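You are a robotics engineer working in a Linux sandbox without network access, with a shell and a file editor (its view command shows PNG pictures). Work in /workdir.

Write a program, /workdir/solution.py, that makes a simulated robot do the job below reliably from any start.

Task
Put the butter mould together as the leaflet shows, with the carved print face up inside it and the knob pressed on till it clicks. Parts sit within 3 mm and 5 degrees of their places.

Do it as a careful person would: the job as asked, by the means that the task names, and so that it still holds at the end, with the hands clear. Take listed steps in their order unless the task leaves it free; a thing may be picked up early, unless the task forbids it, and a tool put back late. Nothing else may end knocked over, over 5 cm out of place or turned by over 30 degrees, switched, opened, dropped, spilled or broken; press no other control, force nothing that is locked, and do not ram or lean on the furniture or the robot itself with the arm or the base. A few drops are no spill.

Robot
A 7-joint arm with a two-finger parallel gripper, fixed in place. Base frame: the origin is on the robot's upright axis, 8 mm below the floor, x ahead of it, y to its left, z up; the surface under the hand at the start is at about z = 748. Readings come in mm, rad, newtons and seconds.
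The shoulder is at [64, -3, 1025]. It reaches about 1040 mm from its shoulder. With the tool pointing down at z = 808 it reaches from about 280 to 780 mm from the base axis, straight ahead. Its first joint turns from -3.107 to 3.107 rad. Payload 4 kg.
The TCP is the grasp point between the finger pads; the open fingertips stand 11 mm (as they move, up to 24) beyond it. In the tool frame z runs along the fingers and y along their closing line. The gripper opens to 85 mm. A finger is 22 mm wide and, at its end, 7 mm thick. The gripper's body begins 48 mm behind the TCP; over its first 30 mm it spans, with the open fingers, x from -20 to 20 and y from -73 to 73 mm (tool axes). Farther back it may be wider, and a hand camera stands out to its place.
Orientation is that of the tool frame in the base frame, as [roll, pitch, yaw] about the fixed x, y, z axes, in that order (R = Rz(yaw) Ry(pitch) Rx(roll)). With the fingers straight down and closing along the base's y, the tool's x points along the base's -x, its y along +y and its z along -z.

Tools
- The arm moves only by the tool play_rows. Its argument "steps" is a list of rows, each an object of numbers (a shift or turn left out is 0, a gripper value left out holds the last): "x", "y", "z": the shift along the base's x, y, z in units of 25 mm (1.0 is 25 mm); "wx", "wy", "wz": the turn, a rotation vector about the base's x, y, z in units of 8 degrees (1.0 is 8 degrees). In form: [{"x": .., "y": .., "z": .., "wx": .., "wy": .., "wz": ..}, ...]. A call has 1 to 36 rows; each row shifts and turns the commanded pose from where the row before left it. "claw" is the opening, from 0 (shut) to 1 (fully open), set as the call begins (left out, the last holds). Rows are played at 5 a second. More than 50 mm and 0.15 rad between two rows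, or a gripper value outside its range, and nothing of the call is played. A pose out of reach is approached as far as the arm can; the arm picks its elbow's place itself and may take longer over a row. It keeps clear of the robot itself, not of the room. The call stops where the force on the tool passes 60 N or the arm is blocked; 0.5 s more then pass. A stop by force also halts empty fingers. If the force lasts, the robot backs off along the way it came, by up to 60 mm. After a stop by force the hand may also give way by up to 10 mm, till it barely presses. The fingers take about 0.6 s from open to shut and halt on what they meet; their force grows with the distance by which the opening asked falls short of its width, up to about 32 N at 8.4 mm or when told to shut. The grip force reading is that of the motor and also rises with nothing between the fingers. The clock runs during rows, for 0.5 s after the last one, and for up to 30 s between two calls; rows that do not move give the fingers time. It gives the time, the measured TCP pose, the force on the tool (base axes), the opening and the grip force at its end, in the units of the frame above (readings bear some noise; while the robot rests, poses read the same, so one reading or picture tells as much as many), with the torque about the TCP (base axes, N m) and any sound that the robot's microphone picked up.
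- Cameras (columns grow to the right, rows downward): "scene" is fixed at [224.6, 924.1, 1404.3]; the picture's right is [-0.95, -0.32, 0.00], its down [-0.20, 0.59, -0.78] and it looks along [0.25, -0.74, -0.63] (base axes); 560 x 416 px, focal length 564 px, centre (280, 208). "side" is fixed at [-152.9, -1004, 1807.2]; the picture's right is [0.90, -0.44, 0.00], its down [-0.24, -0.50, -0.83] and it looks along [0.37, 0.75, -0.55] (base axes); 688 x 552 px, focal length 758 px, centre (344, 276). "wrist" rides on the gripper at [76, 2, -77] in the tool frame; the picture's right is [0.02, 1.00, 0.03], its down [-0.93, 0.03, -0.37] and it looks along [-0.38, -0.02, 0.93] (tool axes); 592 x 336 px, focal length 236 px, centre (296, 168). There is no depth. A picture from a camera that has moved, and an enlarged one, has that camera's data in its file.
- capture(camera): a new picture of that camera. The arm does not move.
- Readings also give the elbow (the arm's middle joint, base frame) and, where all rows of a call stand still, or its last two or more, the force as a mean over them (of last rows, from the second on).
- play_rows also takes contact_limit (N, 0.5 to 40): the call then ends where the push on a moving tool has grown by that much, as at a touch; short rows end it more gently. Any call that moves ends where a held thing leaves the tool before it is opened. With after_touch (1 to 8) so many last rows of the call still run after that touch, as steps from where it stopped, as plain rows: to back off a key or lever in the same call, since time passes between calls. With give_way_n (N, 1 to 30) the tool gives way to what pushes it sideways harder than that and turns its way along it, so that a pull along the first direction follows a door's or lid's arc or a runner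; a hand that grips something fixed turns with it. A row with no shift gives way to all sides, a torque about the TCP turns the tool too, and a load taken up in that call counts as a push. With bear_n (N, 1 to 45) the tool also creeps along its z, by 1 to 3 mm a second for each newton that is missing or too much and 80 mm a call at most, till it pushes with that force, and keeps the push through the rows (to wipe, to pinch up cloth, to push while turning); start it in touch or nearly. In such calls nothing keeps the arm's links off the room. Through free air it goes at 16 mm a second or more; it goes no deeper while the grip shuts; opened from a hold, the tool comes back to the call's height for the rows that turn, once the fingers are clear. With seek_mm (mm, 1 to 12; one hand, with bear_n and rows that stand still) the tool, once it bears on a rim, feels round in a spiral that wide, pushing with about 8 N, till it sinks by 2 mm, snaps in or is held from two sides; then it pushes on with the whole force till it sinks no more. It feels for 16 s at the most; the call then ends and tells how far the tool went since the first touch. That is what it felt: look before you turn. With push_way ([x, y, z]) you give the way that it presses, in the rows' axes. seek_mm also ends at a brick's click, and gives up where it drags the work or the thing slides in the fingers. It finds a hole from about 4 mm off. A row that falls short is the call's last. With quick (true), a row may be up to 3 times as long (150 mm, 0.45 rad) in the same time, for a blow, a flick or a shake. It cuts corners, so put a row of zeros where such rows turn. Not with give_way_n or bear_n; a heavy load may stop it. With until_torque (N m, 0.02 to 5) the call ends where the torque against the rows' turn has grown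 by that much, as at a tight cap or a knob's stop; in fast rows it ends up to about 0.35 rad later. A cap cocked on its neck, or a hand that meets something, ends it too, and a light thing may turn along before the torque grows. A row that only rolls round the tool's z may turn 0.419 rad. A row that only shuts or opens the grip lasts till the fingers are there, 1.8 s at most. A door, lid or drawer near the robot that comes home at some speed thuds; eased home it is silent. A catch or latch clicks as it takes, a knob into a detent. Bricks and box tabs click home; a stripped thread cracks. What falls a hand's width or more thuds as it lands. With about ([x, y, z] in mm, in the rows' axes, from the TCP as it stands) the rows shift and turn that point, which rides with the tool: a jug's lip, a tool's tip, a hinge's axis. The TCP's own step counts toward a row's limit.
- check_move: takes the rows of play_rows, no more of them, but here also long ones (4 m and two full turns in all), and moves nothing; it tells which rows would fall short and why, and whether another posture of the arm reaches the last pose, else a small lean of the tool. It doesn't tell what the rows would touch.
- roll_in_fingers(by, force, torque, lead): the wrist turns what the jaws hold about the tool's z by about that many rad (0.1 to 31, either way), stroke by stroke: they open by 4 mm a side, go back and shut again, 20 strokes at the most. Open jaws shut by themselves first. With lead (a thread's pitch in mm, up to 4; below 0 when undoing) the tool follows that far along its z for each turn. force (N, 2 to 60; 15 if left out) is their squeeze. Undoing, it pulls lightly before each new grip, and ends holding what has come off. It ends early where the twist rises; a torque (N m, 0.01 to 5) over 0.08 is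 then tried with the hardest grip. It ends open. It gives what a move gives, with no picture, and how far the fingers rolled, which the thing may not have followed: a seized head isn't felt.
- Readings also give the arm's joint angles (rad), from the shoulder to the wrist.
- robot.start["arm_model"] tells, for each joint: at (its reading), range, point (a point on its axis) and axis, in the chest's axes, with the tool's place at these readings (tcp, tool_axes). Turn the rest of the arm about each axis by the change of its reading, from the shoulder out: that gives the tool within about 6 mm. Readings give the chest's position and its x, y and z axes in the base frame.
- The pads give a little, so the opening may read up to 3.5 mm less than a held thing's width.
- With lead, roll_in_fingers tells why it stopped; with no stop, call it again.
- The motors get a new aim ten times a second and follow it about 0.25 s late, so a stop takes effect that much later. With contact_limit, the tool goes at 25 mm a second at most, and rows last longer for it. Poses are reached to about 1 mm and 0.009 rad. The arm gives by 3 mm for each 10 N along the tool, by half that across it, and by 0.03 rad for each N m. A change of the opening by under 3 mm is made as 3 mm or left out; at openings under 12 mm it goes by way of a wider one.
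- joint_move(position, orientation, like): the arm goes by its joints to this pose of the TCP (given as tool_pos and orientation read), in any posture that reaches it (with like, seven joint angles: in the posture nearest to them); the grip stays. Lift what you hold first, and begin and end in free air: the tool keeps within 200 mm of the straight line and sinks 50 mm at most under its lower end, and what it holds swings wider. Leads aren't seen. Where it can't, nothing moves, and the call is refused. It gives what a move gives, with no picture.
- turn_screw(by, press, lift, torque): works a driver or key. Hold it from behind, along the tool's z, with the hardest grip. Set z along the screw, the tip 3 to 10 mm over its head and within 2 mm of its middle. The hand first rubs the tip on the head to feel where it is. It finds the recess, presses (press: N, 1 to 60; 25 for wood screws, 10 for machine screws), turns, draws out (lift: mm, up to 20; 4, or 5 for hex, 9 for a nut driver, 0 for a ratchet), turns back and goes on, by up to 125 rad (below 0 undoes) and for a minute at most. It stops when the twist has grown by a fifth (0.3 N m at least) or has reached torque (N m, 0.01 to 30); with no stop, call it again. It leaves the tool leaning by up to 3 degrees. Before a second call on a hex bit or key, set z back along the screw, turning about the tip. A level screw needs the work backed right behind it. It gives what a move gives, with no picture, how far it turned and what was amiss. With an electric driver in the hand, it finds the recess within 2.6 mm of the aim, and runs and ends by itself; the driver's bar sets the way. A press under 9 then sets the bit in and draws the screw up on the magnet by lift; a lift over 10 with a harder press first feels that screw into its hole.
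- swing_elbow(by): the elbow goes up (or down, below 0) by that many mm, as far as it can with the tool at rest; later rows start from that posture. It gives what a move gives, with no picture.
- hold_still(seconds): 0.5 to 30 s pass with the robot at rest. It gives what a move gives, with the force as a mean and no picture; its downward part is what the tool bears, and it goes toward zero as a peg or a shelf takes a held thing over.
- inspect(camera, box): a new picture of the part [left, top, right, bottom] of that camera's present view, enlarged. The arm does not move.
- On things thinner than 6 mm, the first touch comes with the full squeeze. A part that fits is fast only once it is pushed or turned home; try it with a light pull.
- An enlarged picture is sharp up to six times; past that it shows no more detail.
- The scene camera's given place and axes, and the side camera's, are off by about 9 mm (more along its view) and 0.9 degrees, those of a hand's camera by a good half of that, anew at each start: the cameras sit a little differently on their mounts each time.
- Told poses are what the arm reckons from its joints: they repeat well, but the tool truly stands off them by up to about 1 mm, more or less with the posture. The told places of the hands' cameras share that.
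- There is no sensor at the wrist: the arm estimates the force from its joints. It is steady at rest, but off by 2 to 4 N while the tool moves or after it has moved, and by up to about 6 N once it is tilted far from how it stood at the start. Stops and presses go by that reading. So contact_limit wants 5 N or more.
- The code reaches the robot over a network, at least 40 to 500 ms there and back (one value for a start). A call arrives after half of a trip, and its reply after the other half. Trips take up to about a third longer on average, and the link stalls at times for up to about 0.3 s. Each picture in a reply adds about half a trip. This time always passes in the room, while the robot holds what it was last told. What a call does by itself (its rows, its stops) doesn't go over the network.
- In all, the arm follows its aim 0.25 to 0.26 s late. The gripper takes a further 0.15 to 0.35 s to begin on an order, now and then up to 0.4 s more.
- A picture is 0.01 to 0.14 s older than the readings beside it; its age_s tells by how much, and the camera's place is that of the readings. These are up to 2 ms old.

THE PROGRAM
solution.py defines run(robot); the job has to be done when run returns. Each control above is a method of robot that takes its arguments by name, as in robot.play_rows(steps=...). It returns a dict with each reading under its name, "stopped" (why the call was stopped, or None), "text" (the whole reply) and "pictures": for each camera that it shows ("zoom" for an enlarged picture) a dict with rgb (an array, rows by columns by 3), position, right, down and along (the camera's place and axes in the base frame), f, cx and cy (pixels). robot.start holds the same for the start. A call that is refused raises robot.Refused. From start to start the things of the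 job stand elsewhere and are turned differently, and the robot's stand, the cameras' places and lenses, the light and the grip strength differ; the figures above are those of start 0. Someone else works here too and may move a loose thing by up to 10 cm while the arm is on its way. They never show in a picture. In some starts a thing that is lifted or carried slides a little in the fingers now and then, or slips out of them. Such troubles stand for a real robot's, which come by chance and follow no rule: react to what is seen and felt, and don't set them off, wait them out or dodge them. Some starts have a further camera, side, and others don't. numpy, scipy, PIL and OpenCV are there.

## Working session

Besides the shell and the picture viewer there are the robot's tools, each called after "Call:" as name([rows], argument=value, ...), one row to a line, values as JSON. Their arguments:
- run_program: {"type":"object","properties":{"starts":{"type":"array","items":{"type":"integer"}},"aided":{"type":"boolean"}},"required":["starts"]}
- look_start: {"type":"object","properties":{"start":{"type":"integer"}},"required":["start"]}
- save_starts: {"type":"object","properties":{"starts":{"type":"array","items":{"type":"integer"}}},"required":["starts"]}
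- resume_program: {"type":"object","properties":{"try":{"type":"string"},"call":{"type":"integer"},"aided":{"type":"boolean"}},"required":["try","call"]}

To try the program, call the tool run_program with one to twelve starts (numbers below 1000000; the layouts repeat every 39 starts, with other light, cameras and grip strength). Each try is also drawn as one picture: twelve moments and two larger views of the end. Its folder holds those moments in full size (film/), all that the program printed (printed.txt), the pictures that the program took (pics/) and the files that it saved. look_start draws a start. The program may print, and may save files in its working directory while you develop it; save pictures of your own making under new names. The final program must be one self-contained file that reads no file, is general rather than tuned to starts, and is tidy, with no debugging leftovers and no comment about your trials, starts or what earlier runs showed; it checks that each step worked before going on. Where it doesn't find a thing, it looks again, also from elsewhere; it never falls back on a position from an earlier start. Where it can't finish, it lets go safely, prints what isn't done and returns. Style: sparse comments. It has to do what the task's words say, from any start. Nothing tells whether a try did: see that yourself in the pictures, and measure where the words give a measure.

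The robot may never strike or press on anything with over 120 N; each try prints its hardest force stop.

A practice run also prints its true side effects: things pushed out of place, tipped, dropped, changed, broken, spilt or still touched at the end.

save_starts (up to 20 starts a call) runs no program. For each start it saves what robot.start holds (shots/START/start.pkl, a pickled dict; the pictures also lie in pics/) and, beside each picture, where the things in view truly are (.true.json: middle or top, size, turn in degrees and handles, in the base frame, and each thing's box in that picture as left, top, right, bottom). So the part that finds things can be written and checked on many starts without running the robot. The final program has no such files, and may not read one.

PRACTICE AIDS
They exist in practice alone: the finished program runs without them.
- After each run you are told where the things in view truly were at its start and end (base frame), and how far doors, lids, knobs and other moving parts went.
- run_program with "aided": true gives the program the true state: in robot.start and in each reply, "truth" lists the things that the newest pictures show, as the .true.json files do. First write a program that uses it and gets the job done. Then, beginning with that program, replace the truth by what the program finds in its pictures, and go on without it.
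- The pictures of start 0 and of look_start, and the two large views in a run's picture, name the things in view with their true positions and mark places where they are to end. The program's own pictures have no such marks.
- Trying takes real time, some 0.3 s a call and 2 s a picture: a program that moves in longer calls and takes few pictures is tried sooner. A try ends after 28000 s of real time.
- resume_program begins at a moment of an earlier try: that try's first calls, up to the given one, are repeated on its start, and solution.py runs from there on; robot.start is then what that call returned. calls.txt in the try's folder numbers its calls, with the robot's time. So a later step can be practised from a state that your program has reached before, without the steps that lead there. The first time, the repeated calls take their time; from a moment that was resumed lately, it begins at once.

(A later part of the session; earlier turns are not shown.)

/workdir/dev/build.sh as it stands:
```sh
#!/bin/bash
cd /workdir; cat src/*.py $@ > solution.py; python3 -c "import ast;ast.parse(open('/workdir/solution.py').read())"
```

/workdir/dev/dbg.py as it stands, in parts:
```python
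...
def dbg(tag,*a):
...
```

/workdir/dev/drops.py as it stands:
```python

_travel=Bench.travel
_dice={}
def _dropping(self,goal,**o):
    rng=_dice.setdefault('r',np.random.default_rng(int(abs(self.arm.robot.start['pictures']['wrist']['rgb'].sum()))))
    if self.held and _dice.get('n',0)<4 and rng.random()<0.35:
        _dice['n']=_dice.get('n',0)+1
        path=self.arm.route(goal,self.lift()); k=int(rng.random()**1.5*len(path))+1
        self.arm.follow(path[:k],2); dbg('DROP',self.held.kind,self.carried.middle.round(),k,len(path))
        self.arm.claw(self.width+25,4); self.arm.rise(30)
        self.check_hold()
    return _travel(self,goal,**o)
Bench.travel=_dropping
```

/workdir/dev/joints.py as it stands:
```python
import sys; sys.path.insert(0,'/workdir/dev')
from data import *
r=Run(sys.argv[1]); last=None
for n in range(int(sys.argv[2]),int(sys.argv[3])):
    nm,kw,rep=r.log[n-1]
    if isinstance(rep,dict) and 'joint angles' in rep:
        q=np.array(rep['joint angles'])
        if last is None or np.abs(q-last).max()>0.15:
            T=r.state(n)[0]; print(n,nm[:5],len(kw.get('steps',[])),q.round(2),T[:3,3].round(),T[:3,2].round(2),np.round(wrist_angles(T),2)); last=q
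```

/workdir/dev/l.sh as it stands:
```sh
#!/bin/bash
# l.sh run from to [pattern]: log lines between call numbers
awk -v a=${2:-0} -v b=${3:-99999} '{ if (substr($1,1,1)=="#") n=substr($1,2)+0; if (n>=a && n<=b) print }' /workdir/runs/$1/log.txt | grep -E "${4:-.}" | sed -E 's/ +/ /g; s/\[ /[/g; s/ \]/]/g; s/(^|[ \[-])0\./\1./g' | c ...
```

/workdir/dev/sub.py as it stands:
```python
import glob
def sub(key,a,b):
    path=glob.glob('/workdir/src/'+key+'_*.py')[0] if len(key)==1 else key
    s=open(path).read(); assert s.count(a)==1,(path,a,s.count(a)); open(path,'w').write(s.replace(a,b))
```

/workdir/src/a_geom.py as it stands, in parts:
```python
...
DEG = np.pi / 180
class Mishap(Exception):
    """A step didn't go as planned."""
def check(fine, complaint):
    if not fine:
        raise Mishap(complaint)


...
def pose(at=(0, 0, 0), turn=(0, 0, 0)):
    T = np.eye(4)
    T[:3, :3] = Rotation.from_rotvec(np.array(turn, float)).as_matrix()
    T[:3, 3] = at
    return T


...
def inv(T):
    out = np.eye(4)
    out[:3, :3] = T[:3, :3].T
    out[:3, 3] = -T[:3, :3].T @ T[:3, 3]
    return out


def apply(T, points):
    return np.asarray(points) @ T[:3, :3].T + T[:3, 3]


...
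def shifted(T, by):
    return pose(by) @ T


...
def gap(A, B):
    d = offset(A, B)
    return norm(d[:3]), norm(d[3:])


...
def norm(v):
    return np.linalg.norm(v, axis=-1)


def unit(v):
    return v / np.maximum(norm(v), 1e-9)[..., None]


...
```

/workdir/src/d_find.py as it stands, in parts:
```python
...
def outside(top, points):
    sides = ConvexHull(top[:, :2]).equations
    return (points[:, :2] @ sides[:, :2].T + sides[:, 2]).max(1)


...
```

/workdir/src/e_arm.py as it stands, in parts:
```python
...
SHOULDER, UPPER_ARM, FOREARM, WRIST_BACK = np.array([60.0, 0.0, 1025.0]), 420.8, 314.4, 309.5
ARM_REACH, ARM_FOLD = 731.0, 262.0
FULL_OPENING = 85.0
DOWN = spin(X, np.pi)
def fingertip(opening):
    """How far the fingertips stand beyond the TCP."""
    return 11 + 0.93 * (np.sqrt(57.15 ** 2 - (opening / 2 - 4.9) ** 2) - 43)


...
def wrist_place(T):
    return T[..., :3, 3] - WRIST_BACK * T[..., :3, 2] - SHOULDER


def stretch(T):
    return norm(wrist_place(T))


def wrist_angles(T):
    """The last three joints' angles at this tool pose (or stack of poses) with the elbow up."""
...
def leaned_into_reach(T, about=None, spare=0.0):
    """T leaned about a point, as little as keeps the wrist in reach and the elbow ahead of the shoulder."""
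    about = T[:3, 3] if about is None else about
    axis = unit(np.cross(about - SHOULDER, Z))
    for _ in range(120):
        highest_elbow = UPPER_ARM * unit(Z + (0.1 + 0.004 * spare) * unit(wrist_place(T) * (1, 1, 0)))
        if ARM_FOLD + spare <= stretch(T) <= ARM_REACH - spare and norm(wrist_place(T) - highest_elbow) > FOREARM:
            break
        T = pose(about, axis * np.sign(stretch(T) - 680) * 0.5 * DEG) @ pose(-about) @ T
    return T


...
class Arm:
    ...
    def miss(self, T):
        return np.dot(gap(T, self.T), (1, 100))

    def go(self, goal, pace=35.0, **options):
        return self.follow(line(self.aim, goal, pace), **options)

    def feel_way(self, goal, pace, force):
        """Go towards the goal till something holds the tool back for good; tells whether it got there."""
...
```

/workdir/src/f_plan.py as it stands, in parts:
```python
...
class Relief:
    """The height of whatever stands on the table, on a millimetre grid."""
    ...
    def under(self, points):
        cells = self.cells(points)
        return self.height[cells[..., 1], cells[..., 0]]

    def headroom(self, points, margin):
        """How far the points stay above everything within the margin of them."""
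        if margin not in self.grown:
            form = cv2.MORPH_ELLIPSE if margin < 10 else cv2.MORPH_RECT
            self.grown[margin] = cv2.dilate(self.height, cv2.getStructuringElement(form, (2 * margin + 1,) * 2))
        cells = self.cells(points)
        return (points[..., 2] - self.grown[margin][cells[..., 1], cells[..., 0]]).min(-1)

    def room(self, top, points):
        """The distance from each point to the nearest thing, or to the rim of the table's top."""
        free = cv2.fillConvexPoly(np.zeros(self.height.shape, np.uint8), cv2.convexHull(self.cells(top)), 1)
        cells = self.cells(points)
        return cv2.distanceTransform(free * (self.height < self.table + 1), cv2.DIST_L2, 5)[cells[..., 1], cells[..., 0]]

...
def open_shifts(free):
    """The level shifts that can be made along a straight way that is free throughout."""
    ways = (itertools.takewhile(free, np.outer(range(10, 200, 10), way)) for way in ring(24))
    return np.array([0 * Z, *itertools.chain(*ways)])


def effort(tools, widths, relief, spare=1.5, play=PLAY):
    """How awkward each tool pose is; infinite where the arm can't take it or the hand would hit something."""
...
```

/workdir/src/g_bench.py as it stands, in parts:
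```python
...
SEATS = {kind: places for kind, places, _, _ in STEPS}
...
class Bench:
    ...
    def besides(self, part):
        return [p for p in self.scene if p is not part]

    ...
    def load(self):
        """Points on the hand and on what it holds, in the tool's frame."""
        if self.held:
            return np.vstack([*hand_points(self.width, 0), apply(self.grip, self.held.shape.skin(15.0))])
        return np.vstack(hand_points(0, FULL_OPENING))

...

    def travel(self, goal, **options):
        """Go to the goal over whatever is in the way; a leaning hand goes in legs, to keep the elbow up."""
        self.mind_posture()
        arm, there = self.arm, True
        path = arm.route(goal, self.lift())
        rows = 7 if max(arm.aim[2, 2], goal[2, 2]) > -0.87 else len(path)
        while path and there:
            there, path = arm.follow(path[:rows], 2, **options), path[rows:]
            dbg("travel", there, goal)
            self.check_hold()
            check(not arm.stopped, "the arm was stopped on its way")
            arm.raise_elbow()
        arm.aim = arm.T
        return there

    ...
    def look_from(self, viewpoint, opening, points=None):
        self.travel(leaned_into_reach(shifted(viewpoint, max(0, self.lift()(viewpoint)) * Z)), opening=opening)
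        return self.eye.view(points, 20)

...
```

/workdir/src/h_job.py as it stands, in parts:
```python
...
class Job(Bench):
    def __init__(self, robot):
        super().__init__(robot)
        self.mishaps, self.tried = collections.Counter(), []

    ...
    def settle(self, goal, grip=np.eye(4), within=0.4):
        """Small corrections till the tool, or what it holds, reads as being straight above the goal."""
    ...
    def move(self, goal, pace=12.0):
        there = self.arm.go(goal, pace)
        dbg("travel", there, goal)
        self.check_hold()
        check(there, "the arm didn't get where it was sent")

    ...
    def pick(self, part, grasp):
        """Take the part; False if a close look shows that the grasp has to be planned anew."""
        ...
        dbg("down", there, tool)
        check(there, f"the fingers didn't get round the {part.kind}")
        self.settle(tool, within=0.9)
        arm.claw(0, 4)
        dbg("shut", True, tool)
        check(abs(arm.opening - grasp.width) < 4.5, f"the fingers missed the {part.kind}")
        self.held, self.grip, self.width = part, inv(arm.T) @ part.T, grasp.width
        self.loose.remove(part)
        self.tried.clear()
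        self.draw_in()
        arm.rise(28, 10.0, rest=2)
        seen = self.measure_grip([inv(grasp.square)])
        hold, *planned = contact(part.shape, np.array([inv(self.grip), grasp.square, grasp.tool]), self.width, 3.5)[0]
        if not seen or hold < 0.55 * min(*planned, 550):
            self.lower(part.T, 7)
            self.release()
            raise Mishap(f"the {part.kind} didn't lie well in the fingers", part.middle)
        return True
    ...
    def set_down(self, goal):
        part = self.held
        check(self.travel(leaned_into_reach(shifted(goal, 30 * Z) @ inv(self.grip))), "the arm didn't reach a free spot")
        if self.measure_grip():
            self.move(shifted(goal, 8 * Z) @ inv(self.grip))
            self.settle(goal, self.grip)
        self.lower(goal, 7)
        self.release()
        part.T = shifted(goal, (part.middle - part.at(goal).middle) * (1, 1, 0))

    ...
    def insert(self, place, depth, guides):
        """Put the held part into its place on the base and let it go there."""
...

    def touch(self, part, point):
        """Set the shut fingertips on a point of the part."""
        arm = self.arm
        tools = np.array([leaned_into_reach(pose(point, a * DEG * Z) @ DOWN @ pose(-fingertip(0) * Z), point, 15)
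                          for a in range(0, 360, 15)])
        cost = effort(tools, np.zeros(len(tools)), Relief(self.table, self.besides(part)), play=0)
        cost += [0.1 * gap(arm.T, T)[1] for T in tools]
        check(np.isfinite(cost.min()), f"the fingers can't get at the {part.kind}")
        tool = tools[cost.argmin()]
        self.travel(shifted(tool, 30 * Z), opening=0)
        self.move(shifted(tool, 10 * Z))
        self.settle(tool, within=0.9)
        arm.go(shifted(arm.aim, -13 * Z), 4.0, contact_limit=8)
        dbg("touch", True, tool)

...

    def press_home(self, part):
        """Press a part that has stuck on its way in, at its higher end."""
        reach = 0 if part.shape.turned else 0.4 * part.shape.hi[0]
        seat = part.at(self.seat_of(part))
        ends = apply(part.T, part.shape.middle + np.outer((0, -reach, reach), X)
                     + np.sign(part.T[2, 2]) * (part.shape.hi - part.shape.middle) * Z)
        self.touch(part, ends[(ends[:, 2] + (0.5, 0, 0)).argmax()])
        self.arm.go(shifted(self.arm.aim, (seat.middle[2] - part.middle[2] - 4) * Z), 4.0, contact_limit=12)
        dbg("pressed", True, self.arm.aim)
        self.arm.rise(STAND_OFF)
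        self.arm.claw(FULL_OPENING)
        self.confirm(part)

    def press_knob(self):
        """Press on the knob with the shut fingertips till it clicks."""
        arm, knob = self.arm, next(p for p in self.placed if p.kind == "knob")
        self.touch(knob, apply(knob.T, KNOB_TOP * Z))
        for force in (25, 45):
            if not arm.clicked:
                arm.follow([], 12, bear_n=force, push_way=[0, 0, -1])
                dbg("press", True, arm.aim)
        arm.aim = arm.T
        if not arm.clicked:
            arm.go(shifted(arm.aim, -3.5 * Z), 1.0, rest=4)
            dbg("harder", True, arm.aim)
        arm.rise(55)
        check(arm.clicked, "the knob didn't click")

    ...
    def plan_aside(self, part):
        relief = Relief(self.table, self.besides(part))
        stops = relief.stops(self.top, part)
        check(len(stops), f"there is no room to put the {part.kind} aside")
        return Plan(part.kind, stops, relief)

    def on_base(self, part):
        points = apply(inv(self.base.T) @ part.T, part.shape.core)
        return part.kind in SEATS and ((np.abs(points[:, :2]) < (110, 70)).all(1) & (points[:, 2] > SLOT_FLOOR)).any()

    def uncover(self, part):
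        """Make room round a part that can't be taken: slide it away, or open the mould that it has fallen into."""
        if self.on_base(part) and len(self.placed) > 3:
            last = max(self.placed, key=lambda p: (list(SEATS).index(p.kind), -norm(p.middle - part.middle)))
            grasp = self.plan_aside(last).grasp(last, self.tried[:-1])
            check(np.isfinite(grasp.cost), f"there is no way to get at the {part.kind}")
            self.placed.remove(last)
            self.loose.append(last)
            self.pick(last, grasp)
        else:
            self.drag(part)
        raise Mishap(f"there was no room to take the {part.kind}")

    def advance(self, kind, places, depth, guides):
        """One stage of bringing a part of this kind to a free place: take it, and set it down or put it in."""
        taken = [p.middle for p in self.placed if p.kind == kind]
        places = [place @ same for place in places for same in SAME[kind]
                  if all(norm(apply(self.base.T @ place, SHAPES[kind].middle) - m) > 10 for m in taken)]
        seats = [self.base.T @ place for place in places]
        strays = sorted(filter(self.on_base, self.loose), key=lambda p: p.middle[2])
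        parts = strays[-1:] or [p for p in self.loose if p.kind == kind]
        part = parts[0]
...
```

View /tmp/a.png

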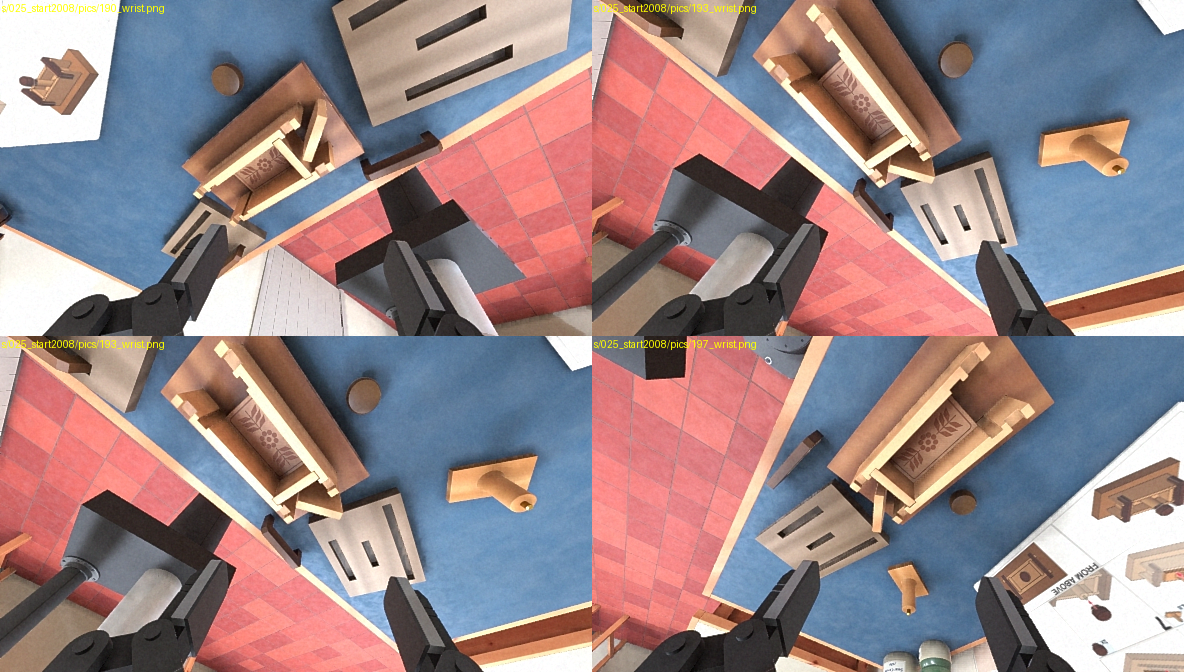

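View /tmp/m.png

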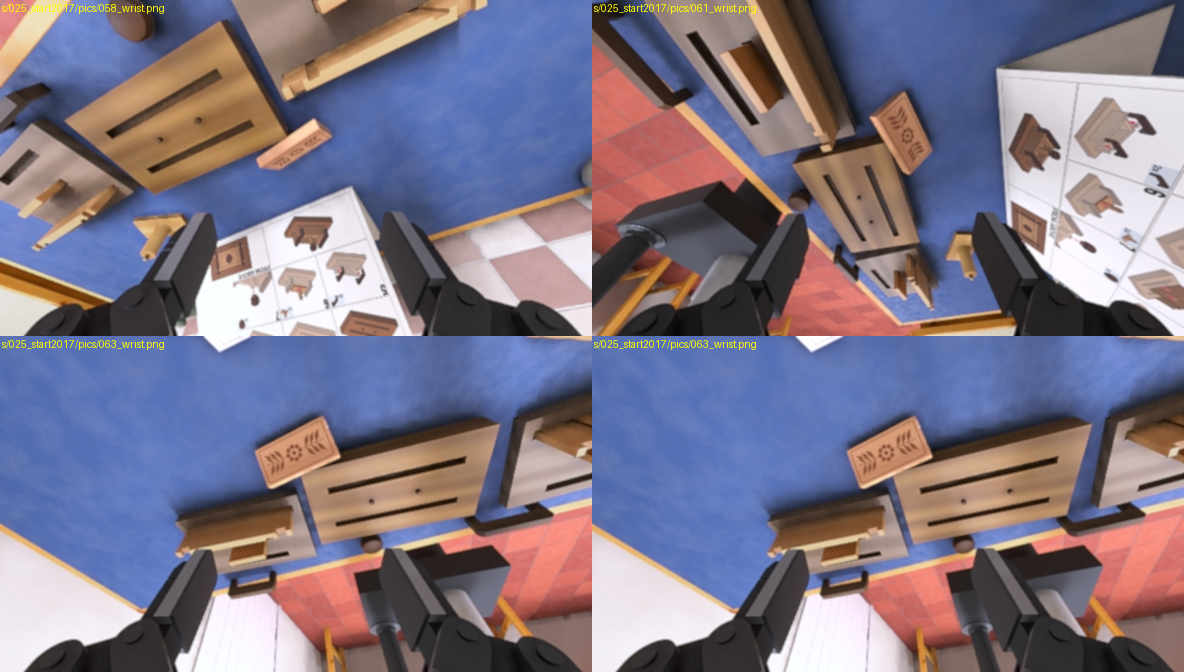

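```bash
cd /workdir && W=150 dev/l.sh 025_start2015 345 500 | grep -vE 'way round|reviewed|settled' | head -70; W=150 dev/l.sh 025_start2009 160 232 | grep -vE 'way round|reviewed (block|end|yoke|print)|settled' | head -50
```

```text
#345 690s tracked [-.402 .349 -.099 . . -.001] .88 8.14
#345 690s mould [-.385 .363 -.116 . . -.001] .76 [.223 -.217 -.266 . . .001] .76
#348 698s lower [-.2 .6 -.8] [-. -. -.001] F [-2.0, -1.1, 4.8] op 27.9 
#353 704s placed plunger [.694 .295 -.322 -.004 .001 -.001] .74
#356 709s look knob [.374 .124 -.139 -. . -.] .92 lean 7.19 .81
#358 715s down [.3 .4 .6] [. .001 -.002] F [.8, -1.3, -.9] op 56.3 
#359 717s shut [.3 .3 .8] [. .001 -.002] F [.9, -1.3, -1.0] op .0 
Looking again: the fingers missed the knob.
#359 717s MISHAP
#370 741s tracked [.289 -.031 -.052 . . -.001] .84 82.93
#370 741s upright knob [669. 95. 759.] .91
#370 741s known 8 placed; missing []
#373 755s look knob [.019 .726 -.089 -. . -.] .91 lean 7.83 .81
#375 760s down [.6 -.2 .4] [-.001 .001 -.005] F [.9, .2, .9] op 56.3 
#376 762s shut [.4 -.2 .3] [-.001 .001 -.005] F [.8, .3, 1.0] op 41.6 
Looking again: the knob slipped out of the fingers.
#377 764s MISHAP
#388 788s tracked [.27 -.126 -.29 -. . .] .92 80.36
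#388 788s upright knob [725. 115. 759.] .71
#388 788s level knob [725. 115. 759.] .71 [-. . -1.]
#388 788s tilted knob [725. 115. 760.] .7 [.004 -.007 -1.]
#388 788s rival .73 .81
#388 788s known 8 placed; missing []
#398 825s look knob [-.996 .559 .385 . . -.] .54 lean 37.22 13.51
#400 831s down [-. -.6 .1] [-.005 -.001 -.002] F [-1.3, -1.3, 1.5] op 56.3 
#401 833s shut [-. -.7 .3] [.001 -.007 -.002] F [-.6, -1.6, 1.0] op 41.6 
#404 835s low side view .42 .6
#404 835s inhand [-1.809 -.665 1.679 -.001 -.016 -.006] .62 [204.]
#404 835s goal 286 12 10.9 [-1. . .] [632. 213.856 764.879]
#413 863s inhand [.076 -.078 -.808 -. .014 .011] .71 [216.]
#415 867s lower [.6 .7 -2.] [.003 -.003 -.002] F [-.3, .5, -.3] op 41.6 
#430 893s look knob [4.589 2.302 -.094 . . .005] .8 lean 44.84 4.3
#432 899s down [-.2 .5 -.8] [-.004 .001 .001] F [.8, .1, 1.0] op 56.3 
#433 901s shut [-. . -.1] [-.001 -.003 .001] F [-.8, .3, .5] op 41.6 
#436 902s rival .67 .72
#436 902s inhand [-.088 -.758 1.107 .001 -.029 -.015] .72 [384.]
#436 902s goal 4 12 1.6 [-. -. 1.] [468.395 143.867 871.379]
#442 913s inhand [2.195 .165 -.441 -. .003 .013] .84 [360.]
#443 913s tracked [.058 .071 .033 -. -. -.007] .25 3.0
#443 913s mould [.107 .052 .075 -. -. -.007] .75 [1.258 .699 .101 . -. .005] .78
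#449 922s lower [.1 .2 1.3] [-.005 .009 .003] F [-2.5, -3.1, 6.3] op 40.5 
#454 927s placed knob [.729 -.132 1.346 -.009 .01 .] .77
#455 930s travel FAIL [24.9 12. -33.2] [-.363 .648 -.041] F [2.7, -2.2, .3] op .0 [('out of reach, approached as far as the arm can', 'row 1 (row 1: j
#456 931s travel FAIL [9.6 4.3 -6.6] [-.151 .282 -.02] STOP F [2.1, -.3, .1] op .0 [('stopped in row 5', 'the held thing left the tool; the commanded 
Looking again: the arm didn't get where it was sent.
#456 931s MISHAP
#469 958s tracked [-1.298 -.04 -.538 . . .003] .92 92.71
#469 958s known 9 placed; missing []
#474 973s touch [-. .1 1.] [. .004 .001] STOP F [.1, -.8, 3.2] op .0 
#475 976s press [1.4 .3 -1.4] [.006 -.002 .001] F [-3.8, -1.8, 24.9] op .0 [('heard', 'snap')] 
#486 997s tracked [-.003 -.056 -.529 . . -.] .94 93.04
#486 997s known 9 placed; missing []
The butter mould is assembled and the knob has clicked.
#160 353s DROP side board [531. -22. 849.] 3 5
Looking again: the side board slipped out of the fingers.
#162 356s MISHAP
#174 379s tracked [.028 .098 .007 . . .001] .65 123.15
#174 379s upright side board [432. 106. 812.] .24
#174 379s level side board [543. -9. 792.] .83 [-. -1. .]
#174 379s rival .56 .63
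#174 379s reviewed side board [.002 .028 -.19 .002 . .002] .85 137.14
#174 379s reviewed knob [-.117 -.175 -.068 -. -. -.] .92 81.81
#174 379s known 1 placed; missing []
#184 407s tracked [.051 -.162 -.395 . . .] .93 78.35
#184 407s reviewed side board [.563 -.087 -.407 .001 -.006 .] .87 124.31
#184 407s reviewed side board [-.266 .09 -.312 -. -.001 -.] .89 124.63
#184 407s known 1 placed; missing []
#184 407s drag side board [-95. -164.545 .]
#187 416s touch [1.1 -.4 -.2] [.002 .002 -.006] F [-.7, -1.0, 6.3] op .0 
#188 423s dragged [.6 1.3 1.7] [.004 .002 -.006] F [.3, -.4, 1.0] op .0 
Looking again: there was no room to take the side board.
#188 423s MISHAP
#201 448s tracked [-.129 .402 -.084 . . .002] .78 71.8
#201 448s reviewed side board [.584 -.154 -.305 -. -.005 -.001] .83 87.19
#201 448s reviewed knob [-.004 .247 -.435 . -. .] .93 80.13
#201 448s rival .2 .45
#201 448s reviewed side board [-18.265 -10.486 -.056 -.001 -. -.06] .45 100.5
#201 448s upright side board [545. -164. 806.] .28
#201 448s level side board [521. -22. 787.] .64 [-. -1. .]
#201 448s tilted side board [527. -26. 857.] .37 [-.704 -.509 -.495]
#201 448s known 2 placed; missing []
#201 448s drag side board [-75. -129.904 .]
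#204 469s touch [.2 -.2 3.3] [-.001 .005 .004] STOP F [-.6, -.9, 2.3] op .0 
#205 475s dragged [-.2 -.3 1.2] [-.002 .003 .002] F [1.3, -1.4, -.4] op .0 
Looking again: there was no room to take the side board.
#205 475s MISHAP
#220 501s tracked [.037 -.222 -.203 . . -.] .88 64.11
#220 501s reviewed side board [.245 .019 -.09 .001 -.002 .001] .83 107.56
#220 501s reviewed knob [.165 -.083 .093 -. -. -.] .91 82.9
#220 501s reviewed side board [-.536 -.626 -.952 -. .001 -.003] .48 104.69
#220 501s upright side board [563. -35. 821.] .29
#220 501s level side board [519. -22. 794.] .63 [. -1. .002]
#220 501s tilted side board [520. -23. 787.] .89 [-. -.94 .341]
#220 501s known 2 placed; missing []
#225 524s look side board [.057 1.302 -.341 .004 .002 -.002] .93 lean 48.1 13.3
#227 529s down [.2 -.2 .7] [. .004 .003] F [-1.0, -2.3, 2.5] op 85.2 
#228 531s shut [.1 -.4 .9] [. .004 .003] F [-.9, -2.0, 2.4] op 70.0 
#231 533s inhand [.018 -.211 .104 .004 .004 -.005] .9 [84.]
#231 533s goal 73 1 9.93 [1. . .] [472.5 -550.311 830.728]
#232 538s travel FAIL [26.6 328.4 -4.3] [.951 .46 -.462] STOP F [-.6, -2.8, .2] op 36.0 [('stopped in row 7', 'the held thing left the tool; the comma
Looking again: the side board slipped out of the fingers.
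#232 538s MISHAP
```

```bash
cd /workdir && python3 dev/joints.py 025_start2015 448 460; python3 - <<'EOF'
import pickle,numpy as np
s,log=pickle.load(open('/workdir/data/025_start2015/log.pkl','rb'))
for n in (455,456):
    nm,kw,r=log[n-1]
    print(r['text'][-330:]); print(np.round([[row.get(k,0) for k in ('x','y','z','wx','wy','wz')] for row in kw['steps']],2)[:3], {k:v for k,v in kw.items() if k!='steps'})
print(s['arm_model']['range'])
EOF
grep -h "FAIL" data/02[1245]*/log.txt | grep -v "held thing left" | cut -c1-260
```

```text
448 play_ 2 [ 0.49  1.02  0.27  0.92 -0.07  1.97  0.22] [474. 146. 913.] [-0.61 -0.32 -0.72] [0.07 1.97 0.09]
456 play_ 8 [ 0.46  0.66  0.18  1.36 -0.05  1.45  0.21] [480. 149. 930.] [-0.28 -0.15 -0.95] [0.04 1.45 0.13]
458 play_ 6 [ 0.46  0.65  0.18  1.14 -0.05  1.67  0.21] [499. 159. 996.] [-0.28 -0.15 -0.95] [0.04 1.67 0.13]
.187]
elbow: [391.9, 156.0, 1231.0]
out of reach, approached as far as the arm can: row 1 (row 1: joint 6 at its end (1 is at the shoulder); short by 12.0 mm and 0.017 rad)
joints allow a turn about the tool's z of: [3.316, -2.967]
chest position: [0.2, 0.2, 1024.8]
chest axes: [[1.0, 0.0, 0.0], [0.0, 1.0, 0.0], [0.0, 0.0, 1.0]]
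[[ 0.    0.    0.7   0.    0.   -0.  ]
 [ 0.    0.    0.7   0.   -0.   -0.  ]
 [-0.07 -0.03  0.01  0.31 -0.56  0.02]] {'claw': 0.0}
3, 0.658, 0.178, 1.358, -0.054, 1.449, 0.213]
elbow: [292.9, 109.9, 1357.0]
joints allow a turn about the tool's z of: [4.014, -3.84]
chest position: [0.2, 0.1, 1024.8]
chest axes: [[1.0, 0.0, 0.0], [0.0, 1.0, 0.0001], [0.0, -0.0001, 1.0]]
stopped in row 5: the held thing left the tool; the commanded pose is now the measured one
[[-0.14 -0.07  0.08  0.37 -0.66  0.04]
 [-0.14 -0.07  0.08  0.37 -0.66  0.04]
 [-0.14 -0.07  0.08  0.37 -0.66  0.04]] {}
[[-3.05433, 3.05433], [-2.19911, 2.19911], [-3.05433, 3.05433], [0.03491, 2.53073], [-3.05433, 3.05433], [-2.04204, 2.04204], [-3.05433, 3.05433]]
#196 420s travel FAIL [-2.3 -3.8  6.8] [ 0.085 -0.059 -0.004]  F [-1.3, -1.6, 1.2] op 14.0 [('out of reach, approached as far as the arm can', 'row 4 (row 4: joint 4 at its end (1 is at the shoulder); short by 7.0 mm and 0.087 rad)')] [0.269, 1.45, 0.634, 0.04
#198 434s travel FAIL [ 4.8  1.3 54.7] [-0.011 -0.739 -1.283]  F [-0.4, -1.6, 1.2] op 14.0 [('out of reach, approached as far as the arm can', 'row 13 (row 13: joint 5, 7 at its end (1 is at the shoulder); short by 1.0 mm and 0.105 ra')] [0.534, 1.131, 0.665, 
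#246 562s travel FAIL [ -3.9 -33.1   4.9] [-0.139 -0.074 -0.095]  F [-2.4, -0.4, 1.2] op 14.0 [('out of reach, approached as far as the arm can', 'row 24 (row 24: joint 6, 7 at its end (1 is at the shoulder); short by 15.0 mm and 0.087 r')] [-0.234, 1.089, -0.
#251 567s travel FAIL [ -5.1 -23.7  16.6] [-0.108 -0.068 -0.075]  F [-3.0, -0.7, 1.4] op 14.0 [('out of reach, approached as far as the arm can', 'row 2 (row 2: joint 6, 7 at its end (1 is at the shoulder); short by 9.0 mm and 0.052 rad)')] [-0.244, 1.107, -0.
#321 597s travel FAIL [  8.8 -17.9 -47.3] [ 0.274 -0.056 -1.317]  F [0.0, 0.7, -0.7] op 85.3 [('out of reach, approached as far as the arm can', 'row 9 (row 9: joint 6, 7 at its end (1 is at the shoulder); short by 1.0 mm and 0.087 rad)')] [-0.215, 1.312, -1.9
#324 599s travel FAIL [-33.1  -7.7 -46.7] [ 0.152 -0.202  0.071]  F [0.2, -0.9, -0.3] op 85.3 [('out of reach, approached as far as the arm can', 'row 1 (row 1: joint 6, 7 at its end (1 is at the shoulder); short by 11.0 mm and 0.087 rad')] [-0.206, 1.307, -1.
#331 619s travel FAIL [14.7 -3.  -0.4] [-0.116 -0.461  2.208]  F [-2.3, -0.7, -0.3] op 85.3 [('out of reach, approached as far as the arm can', 'row 12 (row 12: joint 5, 7 at its end (1 is at the shoulder); short by 1.0 mm and 0.087 ra')] [-0.232, 0.576, -0.55
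#411 907s travel FAIL [ 3.7  2.7 16. ] [-0.084  0.484  0.006]  F [2.0, 1.0, -0.9] op 11.9 [('out of reach, approached as far as the arm can', 'row 2 (row 2: joint 4 at its end (1 is at the shoulder); short by 3.0 mm and 0.087 rad)')] [1.204, 0.414, 0.798, 2.53
#30 89s travel FAIL [4.4 0.3 6. ] [-0.019 -0.007 -0.005]  F [-0.6, 0.2, 1.5] op 85.1  [0.194, 1.264, 0.225, 0.326, -0.201, 1.553, 1.002]
#346 721s travel FAIL [ 1.1  7.4 -0.4] [ 0.015 -0.005  0.004]  F [2.1, 13.9, 10.2] op 12.2  [0.625, 1.126, 0.344, 0.792, 0.065, 1.506, 0.965]
#347 726s travel FAIL [ -0.  -12.4  -7.8] [-0.011  0.005 -0.002]  F [-1.1, -0.2, -0.8] op 12.2  [0.949, 0.977, 0.33, 1.176, 0.079, 1.332, 0.831]
#34 98s down FAIL [3.7 0.6 7.4] [ 0.003 -0.023 -0.001]  F [1.3, 1.9, 8.8] op 74.7  [0.129, 1.1, -0.07, 0.962, 0.073, 1.058, 1.525]
#455 930s travel FAIL [ 24.9  12.  -33.2] [-0.363  0.648 -0.041]  F [2.7, -2.2, 0.3] op 0.0 [('out of reach, approached as far as the arm can', 'row 1 (row 1: joint 6 at its end (1 is at the shoulder); short by 12.0 mm and 0.017 rad)')] [0.454, 1.056, 0.199, 0
```

```bash
cd /workdir && python3 - <<'EOF'
import sys,re; sys.path.insert(0,'dev')
from sub import sub
sub('e','''        if ARM_FOLD + spare <= stretch(T) <= ARM_REACH - spare and norm(wrist_place(T) - highest_elbow) > FOREARM:
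            break
        T = pose(about, axis * np.sign(stretch(T) - 680) * 0.5 * DEG) @ pose(-about) @ T
''','''        too_far = stretch(T) > ARM_REACH - spare or wrist_angles(T)[1] > WRIST_BEND
        too_near = stretch(T) < ARM_FOLD + spare or norm(wrist_place(T) - highest_elbow) < FOREARM
        if not too_far and not too_near:
            break
        T = pose(about, axis * (0.5 if too_far else -0.5) * DEG) @ pose(-about) @ T
''')
sub('e','ARM_REACH, ARM_FOLD = 731.0, 262.0','ARM_REACH, ARM_FOLD, WRIST_BEND = 731.0, 262.0, 2.0')
sub('f','''    fine = (lean < 70 * DEG) & (far < ARM_REACH - spare) & (stretch(tools) > ARM_FOLD + spare) & (bend < 1.95) \\
        & (turned''','''    fine = (lean < 70 * DEG) & (far < ARM_REACH - spare) & (stretch(tools) > ARM_FOLD + spare) & (bend < WRIST_BEND - 0.05) \\
        & (turned''')
sub('g','def travel(self, goal, **options):','def travel(self, goal, within=25.0, **options):')
sub('g','''        arm.aim = arm.T
        return there
''','''        arm.aim = arm.T
        check(arm.miss(goal) < within, "the arm didn't get where it was sent")
''')
sub('g','* Z)), opening=opening)','* Z)), np.inf, opening=opening)')
sub('h','''        check(self.travel(leaned_into_reach(shifted(goal, 30 * Z) @ inv(self.grip))), "the arm didn't reach a free spot")''','''        self.travel(leaned_into_reach(shifted(goal, 30 * Z) @ inv(self.grip)))''')
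s=open('src/h_job.py').read()
a=s.index('    def touch(self'); b=s.index('    def press_home')
s=s[:a]+'''    def touch(self, part, point, shift=0 * Z):
        """Set the shut fingertips on a point on or by the part, turned so that they can go on by the shift."""
        arm, relief = self.arm, Relief(self.table, self.besides(part))
        tools = np.array([leaned_into_reach(pose(point, a * DEG * Z) @ DOWN @ pose(-fingertip(0) * Z), point, 15)
                          for a in range(0, 360, 15)])
        cost, *onward = (effort(shifted(tools, s * shift), np.zeros(len(tools)), relief, play=0) for s in (0, 0.3, 0.6, 1))
        cost += np.minimum(onward, 5).sum(0) + [0.1 * gap(arm.T, T)[1] for T in tools]
        check(np.isfinite(cost.min()), f"the fingers can't get at the {part.kind}")
        tool = tools[cost.argmin()]
        self.travel(shifted(tool, 30 * Z), opening=0)
        self.move(shifted(tool, 10 * Z))
        self.settle(tool, within=0.9)
        arm.go(shifted(arm.aim, -13 * Z), 4.0, contact_limit=8)
        dbg("touch", True, tool)

    def way_out(self, part):
        """A level shift that brings the part to where there is more room, preferably in a direction not yet tried."""
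        relief, core = Relief(self.table, self.besides(part)), apply(part.T, part.shape.core)
        shifts = open_shifts(lambda s: relief.headroom(core + s, 0) >= min(relief.headroom(core, 0), 0)
                             and outside(self.top, core + s).max() < max(outside(self.top, core).max(), -50))
        merit = np.minimum(relief.room(self.top, core + shifts[:, None]), 40).mean(1) - 0.05 * np.abs(norm(shifts) - 50) \\
            - 0.1 * np.maximum(np.abs(norm((part.middle + shifts - SHOULDER)[:, :2]) - 500), 130) \\
            - sum(15 * (unit(shifts) @ unit(shift) > 0.7) for shift in self.nudges) - 100 * (norm(shifts) == 0)
        return shifts[merit.argmax()]

    def nudge(self, part, shift):
        """Slide a part with the fingertips: from behind where they fit in, or else by its top."""
        own, core = Relief(self.table, [part]), apply(part.T, part.shape.core)
        spot = core[norm(core - core.mean(0)).argmin()] * (1, 1, 0)
        steps = np.arange(20, -part.shape.radius - 25, -2.0)
        track = spot + np.outer(steps, unit(shift))
        top, others = (-relief.headroom(track[:, None], 13) for relief in (own, Relief(self.table, self.besides(part))))
        track[:, 2] = np.maximum(np.maximum.accumulate(others) + 6, top.max() - 25)
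        behind = track[(steps < 0) & (top < track[:, 2] - 4) & (track[:, 2] < top.max() - 1)]
        dbg("nudge", part.kind, shift, behind[:1])
        self.nudges.append(shift)
        self.touch(part, behind[0] if len(behind) else spot + own.under(spot) * Z, shift)
        self.arm.feel_way(leaned_into_reach(shifted(self.arm.aim, shift - Z)), 6.0, 12)
        dbg("nudged", True, self.arm.aim)

'''+s[b:]
a=s.index('    def uncover(self'); b=s.index('    def advance')
s=s[:a]+'''    def uncover(self, part):
        """Make room round a part that can't be taken: slide it away, or open the mould that it has fallen into."""
        shift, ways = self.way_out(part), []
        if self.on_base(part) and len(self.placed) > 1 and (norm(shift) < 25 or len(self.nudges) > 1):
            latest = max((p.kind for p in self.placed), key=list(SEATS).index)
            ways = [(self.plan_aside(p).grasp(p, self.tried[:-1]), p) for p in self.placed if p.kind == latest]
            ways = [(grasp, p) for grasp, p in ways if np.isfinite(grasp.cost)]
        if ways:
            grasp, cover = min(ways, key=lambda way: norm(way[1].middle - part.middle))
            self.placed.remove(cover)
            self.loose.append(cover)
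            self.pick(cover, grasp)
        else:
            self.nudge(part, shift)
        raise Mishap(f"there was no room to take the {part.kind}")

'''+s[b:]
s=s.replace("self.mishaps, self.tried = collections.Counter(), []","self.mishaps, self.tried, self.nudges = collections.Counter(), [], []")
s=s.replace("        self.tried.clear()\n","        self.tried, self.nudges = [], []\n")
open('src/h_job.py','w').write(s)
EOF
sed -i 's/def _dropping(self,goal,\*\*o)/def _dropping(self,goal,*a,**o)/; s/_travel(self,goal,\*\*o)/_travel(self,goal,*a,**o)/' dev/drops.py
dev/build.sh dev/dbg.py dev/wrap.py dev/drops.py
```

```text
(no output)
```

Call:
run_program(starts=[2008,2017,2018,2019,2020,2021])

```text
start 2008: the program ran to its end; ended at 745 s after 393 calls; force stops 0; side effects: none; picture: runs/026_start2008/film.png
truly, at the start (base frame, mm): mould base middle [535.0, 19.0, 754.0], turned -100.0 degrees; carved print middle [707.0, 104.0, 740.0], turned -81.0 degrees; side board middle [543.0, 311.0, 776.0], turned 91.0 degrees; end board middle [488.0, 310.0, 771.0], turned 91.0 degrees; dark yoke middle [433.0, 309.0, 764.0], turned 91.0 degrees; side board middle [534.0, -281.0, 776.0], turned -112.0 degrees; end board middle [483.0, -261.0, 771.0], turned -113.0 degrees; dark yoke middle [385.0, -122.0, 755.0], turned -106.0 degrees; butter plunger middle [701.0, -269.0, 775.0], turned 146.0 degrees; plunger knob middle [649.0, -37.0, 748.0], turned -3.0 degrees; draining block middle [483.0, -261.0, 743.0], turned -112.0 degrees; draining block middle [488.0, 310.0, 743.0], turned -89.0 degrees
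truly, at the end (base frame, mm): mould base middle [535.0, 19.0, 754.0], turned -100.0 degrees; carved print middle [534.0, 20.0, 776.0], turned -100.0 degrees; side board middle [570.0, 12.0, 793.0], turned 80.0 degrees; end board middle [524.0, -41.0, 798.0], turned -10.0 degrees; dark yoke middle [520.0, -61.0, 819.0], turned -10.0 degrees; side board middle [499.0, 25.0, 793.0], turned -100.0 degrees; end board middle [546.0, 79.0, 798.0], turned -10.0 degrees; dark yoke middle [549.0, 98.0, 819.0], turned -10.0 degrees; butter plunger middle [536.0, 19.0, 827.0], turned 80.0 degrees; plunger knob middle [536.0, 19.0, 876.0], turned 178.0 degrees; draining block middle [488.0, 310.0, 743.0], turned -89.0 degrees
Looking again: the end board slipped out of the fingers.
#124 239s MISHAP
Looking again: the plunger slipped out of the fingers.
#249 466s MISHAP
Looking again: the plunger slipped out of the fingers.
#272 510s MISHAP
Looking again: the knob slipped out of the fingers.
#318 598s MISHAP
The butter mould is assembled and the knob has clicked.
cpu 96 s

start 2017: the program ran to its end; ended at 1137 s after 583 calls; force stops 0; side effects: none; picture: runs/026_start2017/film.png
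truly, at the start (base frame, mm): mould base middle [475.0, 117.0, 754.0], turned -93.0 degrees; carved print middle [609.0, 318.0, 740.0], turned -103.0 degrees; side board middle [499.0, 376.0, 776.0], turned 86.0 degrees; end board middle [444.0, 379.0, 771.0], turned -92.0 degrees; dark yoke middle [310.0, 440.0, 755.0], turned 88.0 degrees; side board middle [509.0, -173.0, 776.0], turned -87.0 degrees; end board middle [454.0, -177.0, 771.0], turned -85.0 degrees; dark yoke middle [345.0, -74.0, 755.0], turned -89.0 degrees; butter plunger middle [632.0, -112.0, 775.0], turned -112.0 degrees; plunger knob middle [355.0, 162.0, 748.0], turned -5.0 degrees; draining block middle [454.0, -177.0, 743.0], turned -87.0 degrees; leaflet middle [829.0, 78.0, 864.0], turned -88.0 degrees
truly, at the end (base frame, mm): mould base middle [475.0, 117.0, 754.0], turned -93.0 degrees; carved print middle [475.0, 118.0, 776.0], turned -93.0 degrees; side board middle [439.0, 119.0, 793.0], turned -93.0 degrees; end board middle [479.0, 178.0, 798.0], turned 177.0 degrees; dark yoke middle [470.0, 36.0, 819.0], turned -3.0 degrees; side board middle [511.0, 115.0, 793.0], turned 87.0 degrees; end board middle [471.0, 56.0, 798.0], turned -3.0 degrees; dark yoke middle [480.0, 198.0, 819.0], turned -3.0 degrees; butter plunger middle [476.0, 118.0, 827.0], turned -93.0 degrees; plunger knob middle [476.0, 118.0, 876.0], turned 159.0 degrees; draining block middle [445.0, 380.0, 743.0], turned -94.0 degrees
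 out of the fingers.
#127 258s MISHAP
Looking again: the side board slipped out of the fingers.
#163 341s MISHAP
Looking again: there was no room to take the side board.
#200 414s MISHAP
Looking again: there was no room to take the side board.
#217 465s MISHAP
Looking again: there was no room to take the side board.
#233 504s MISHAP
Looking again: there was no room to take the side board.
#249 547s MISHAP
Looking again: there was no room to take the side board.
#264 584s MISHAP
Looking again: the side board slipped out of the fingers.
#310 666s MISHAP
Looking again: the end board isn't where it was.
#412 838s MISHAP
#529 1028s travel FAIL [-103.8   41.7  -48.7] [-0.005  0.023 -1.198] STOP F [0.1, -0.1, 0.0] op 0.0 [('stopped in row 4', 'the held thing left the too
Looking again: the knob slipped out of the fingers.
#529 1028s MISHAP
The butter mould is assembled and the knob has clicked.
cpu 182 s

start 2018: the program ran to its end; ended at 786 s after 456 calls; force stops 0; side effects: none; picture: runs/026_start2018/film.png
truly, at the start (base frame, mm): mould base middle [521.0, 134.0, 768.0], turned -74.0 degrees; carved print middle [667.0, 239.0, 754.0], turned 106.0 degrees; side board middle [579.0, 457.0, 790.0], turned 113.0 degrees; end board middle [528.0, 436.0, 785.0], turned 113.0 degrees; dark yoke middle [396.0, 321.0, 769.0], turned -141.0 degrees; side board middle [637.0, -136.0, 790.0], turned -90.0 degrees; end board middle [582.0, -135.0, 785.0], turned 90.0 degrees; dark yoke middle [433.0, -104.0, 769.0], turned -38.0 degrees; butter plunger middle [740.0, -29.0, 789.0], turned -178.0 degrees; plunger knob middle [710.0, -112.0, 762.0], turned 108.0 degrees; draining block middle [582.0, -135.0, 757.0], turned -90.0 degrees
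truly, at the end (base frame, mm): mould base middle [519.0, 133.0, 768.0], turned -75.0 degrees; carved print middle [519.0, 134.0, 790.0], turned 105.0 degrees; side board middle [484.0, 124.0, 807.0], turned -75.0 degrees; end board middle [535.0, 74.0, 812.0], turned 15.0 degrees; dark yoke middle [540.0, 55.0, 833.0], turned -165.0 degrees; side board middle [554.0, 142.0, 807.0], turned 105.0 degrees; end board middle [504.0, 192.0, 812.0], turned -165.0 degrees; dark yoke middle [499.0, 212.0, 833.0], turned 15.0 degrees; butter plunger middle [520.0, 133.0, 841.0], turned -75.0 degrees; plunger knob middle [520.0, 133.0, 890.0], turned 131.0 degrees; draining block middle [528.0, 436.0, 757.0], turned -66.0 degrees
Looking again: the side board slipped out of the fingers.
#61 138s MISHAP
Looking again: the side board slipped out of the fingers.
#86 191s MISHAP
Looking again: the end board doesn't go into its place.
#249 430s MISHAP
Looking again: the end board slipped out of the fingers.
#318 553s MISHAP
The butter mould is assembled and the knob has clicked.
cpu 89 s

start 2019: the program ran to its end; ended at 1106 s after 543 calls; force stops 1, the hardest at 66 N; side effects: none; picture: runs/026_start2019/film.png
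truly, at the start (base frame, mm): mould base middle [509.0, 105.0, 770.0], turned -96.0 degrees; carved print middle [721.0, 140.0, 756.0], turned -82.0 degrees; side board middle [666.0, 368.0, 792.0], turned 57.0 degrees; end board middle [620.0, 397.0, 787.0], turned 57.0 degrees; dark yoke middle [574.0, 427.0, 781.0], turned 57.0 degrees; side board middle [585.0, -175.0, 792.0], turned -97.0 degrees; end board middle [531.0, -168.0, 787.0], turned 83.0 degrees; dark yoke middle [419.0, -287.0, 772.0], turned 108.0 degrees; butter plunger middle [711.0, -6.0, 792.0], turned 110.0 degrees; plunger knob middle [407.0, -132.0, 764.0], turned -13.0 degrees
truly, at the end (base frame, mm): mould base middle [542.0, 90.0, 770.0], turned -122.0 degrees; carved print middle [541.0, 90.0, 792.0], turned -122.0 degrees; side board middle [511.0, 110.0, 809.0], turned -122.0 degrees; end board middle [510.0, 39.0, 814.0], turned -32.0 degrees; dark yoke middle [499.0, 22.0, 836.0], turned -32.0 degrees; side board middle [573.0, 71.0, 809.0], turned 58.0 degrees; end board middle [574.0, 143.0, 814.0], turned 148.0 degrees; dark yoke middle [585.0, 159.0, 836.0], turned 148.0 degrees; butter plunger middle [544.0, 91.0, 844.0], turned -122.0 degrees; plunger knob middle [544.0, 91.0, 892.0], turned 43.0 degrees; draining block middle [526.0, -184.0, 759.0], turned -98.0 degrees; draining block middle [620.0, 397.0, 759.0], turned -123.0 degrees; leaflet middle [917.0, 180.0, 881.0], turned -95.0 degrees
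he fingers can't get at the plunger.
#303 568s MISHAP
Looking again: the fingers can't get at the plunger.
#316 592s MISHAP
Looking again: the fingers can't get at the plunger.
#329 619s MISHAP
Looking again: the fingers can't get at the plunger.
#342 643s MISHAP
Looking again: there was no room to take the plunger.
#364 697s MISHAP
#368 712s travel FAIL [ 4.3 -2.1 40. ] [ 0.004  0.447 -0.013] STOP F [-4.7, -1.5, -1.4] op 43.6 [('heard', 'pop'), ('stops so far', '1, the hardest at
Looking again: the arm didn't get where it was sent.
#373 722s MISHAP
#377 732s travel FAIL [ 4.9 -3.5 13.5] [ 0.033 -0.    -0.026]  F [-0.7, -1.6, 0.8] op 85.2 [('stops so far', '1, the hardest at 66 N')] [0.059, 0.642,
Looking again: the knob slipped out of the fingers.
#424 853s MISHAP
Looking again: the knob slipped out of the fingers.
#453 927s MISHAP
The butter mould is assembled and the knob has clicked.
cpu 207 s

start 2020: the program ran to its end; ended at 1317 s after 567 calls; force stops 0; side effects: none; picture: runs/026_start2020/film.png
truly, at the start (base frame, mm): mould base middle [551.0, 97.0, 755.0], turned -96.0 degrees; carved print middle [746.0, 128.0, 741.0], turned 114.0 degrees; side board middle [642.0, 404.0, 777.0], turned 95.0 degrees; end board middle [587.0, 400.0, 772.0], turned 95.0 degrees; dark yoke middle [439.0, 279.0, 756.0], turned 100.0 degrees; side board middle [550.0, -209.0, 777.0], turned -90.0 degrees; end board middle [495.0, -209.0, 772.0], turned 90.0 degrees; dark yoke middle [712.0, -249.0, 756.0], turned -73.0 degrees; butter plunger middle [728.0, 3.0, 776.0], turned 124.0 degrees; plunger knob middle [408.0, 9.0, 749.0], turned 10.0 degrees; draining block middle [495.0, -209.0, 744.0], turned -90.0 degrees; leaflet middle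 [923.0, 17.0, 866.0], turned -89.0 degrees; draining block middle [587.0, 400.0, 744.0], turned -85.0 degrees
truly, at the end (base frame, mm): mould base middle [551.0, 97.0, 755.0], turned -96.0 degrees; carved print middle [551.0, 97.0, 777.0], turned -96.0 degrees; side board middle [588.0, 93.0, 794.0], turned 84.0 degrees; end board middle [546.0, 36.0, 799.0], turned -6.0 degrees; dark yoke middle [543.0, 16.0, 821.0], turned -6.0 degrees; side board middle [516.0, 100.0, 794.0], turned -96.0 degrees; end board middle [558.0, 157.0, 799.0], turned 174.0 degrees; dark yoke middle [560.0, 177.0, 821.0], turned -6.0 degrees; butter plunger middle [553.0, 97.0, 828.0], turned 84.0 degrees; plunger knob middle [553.0, 97.0, 877.0], turned 55.0 degrees; draining block middle [496.0, -207.0, 744.0], turned -90.0 degrees
Looking again: the side board slipped out of the fingers.
#69 179s MISHAP
Looking again: there was no room to take the side board.
#108 277s MISHAP
Looking again: the side board slipped out of the fingers.
#189 467s MISHAP
Looking again: the end board isn't where it was.
#292 700s MISHAP
Looking again: the end board slipped out of the fingers.
#326 782s MISHAP
Looking again: the end board slipped out of the fingers.
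#380 910s MISHAP
The butter mould is assembled and the knob has clicked.
cpu 177 s

start 2021: the program ran to its end; ended at 876 s after 468 calls; force stops 0; side effects: none; picture: runs/026_start2021/film.png
truly, at the start (base frame, mm): mould base middle [498.0, 184.0, 764.0], turned -95.0 degrees; carved print middle [722.0, 468.0, 750.0], turned -106.0 degrees; side board middle [569.0, 484.0, 786.0], turned 105.0 degrees; end board middle [516.0, 470.0, 781.0], turned 105.0 degrees; dark yoke middle [346.0, 322.0, 766.0], turned -95.0 degrees; side board middle [519.0, -104.0, 786.0], turned -99.0 degrees; end board middle [465.0, -96.0, 781.0], turned 81.0 degrees; dark yoke middle [384.0, 22.0, 766.0], turned -151.0 degrees; butter plunger middle [649.0, 149.0, 786.0], turned 64.0 degrees; plunger knob middle [616.0, 0.0, 758.0], turned -43.0 degrees; draining block middle [465.0, -96.0, 753.0], turned -99.0 degrees
truly, at the end (base frame, mm): mould base middle [498.0, 184.0, 764.0], turned -95.0 degrees; carved print middle [498.0, 184.0, 786.0], turned -95.0 degrees; side board middle [463.0, 187.0, 803.0], turned -95.0 degrees; end board middle [494.0, 124.0, 808.0], turned -5.0 degrees; dark yoke middle [492.0, 104.0, 830.0], turned 175.0 degrees; side board middle [535.0, 181.0, 803.0], turned 85.0 degrees; end board middle [504.0, 245.0, 808.0], turned 175.0 degrees; dark yoke middle [506.0, 265.0, 830.0], turned 175.0 degrees; butter plunger middle [500.0, 185.0, 838.0], turned -95.0 degrees; plunger knob middle [500.0, 185.0, 886.0], turned -20.0 degrees; draining block middle [465.0, -96.0, 753.0], turned -99.0 degrees
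Looking again: the print slipped out of the fingers.
#39 104s MISHAP
Looking again: the print slipped out of the fingers.
#62 152s MISHAP
Looking again: the print slipped out of the fingers.
#99 230s MISHAP
Looking again: the end board slipped out of the fingers.
#231 435s MISHAP
#254 485s travel FAIL [ 0.4  0.7 -0.8] [-0.001  0.003  0.002] STOP F [-1.4, 0.3, -0.7] op 0.0 [('stopped in row 18', 'the held thing left the tool; th
Looking again: the end board slipped out of the fingers.
#254 485s MISHAP
Looking again: the yoke slipped out of the fingers.
#343 655s MISHAP
The butter mould is assembled and the knob has clicked.
cpu 111 s
```

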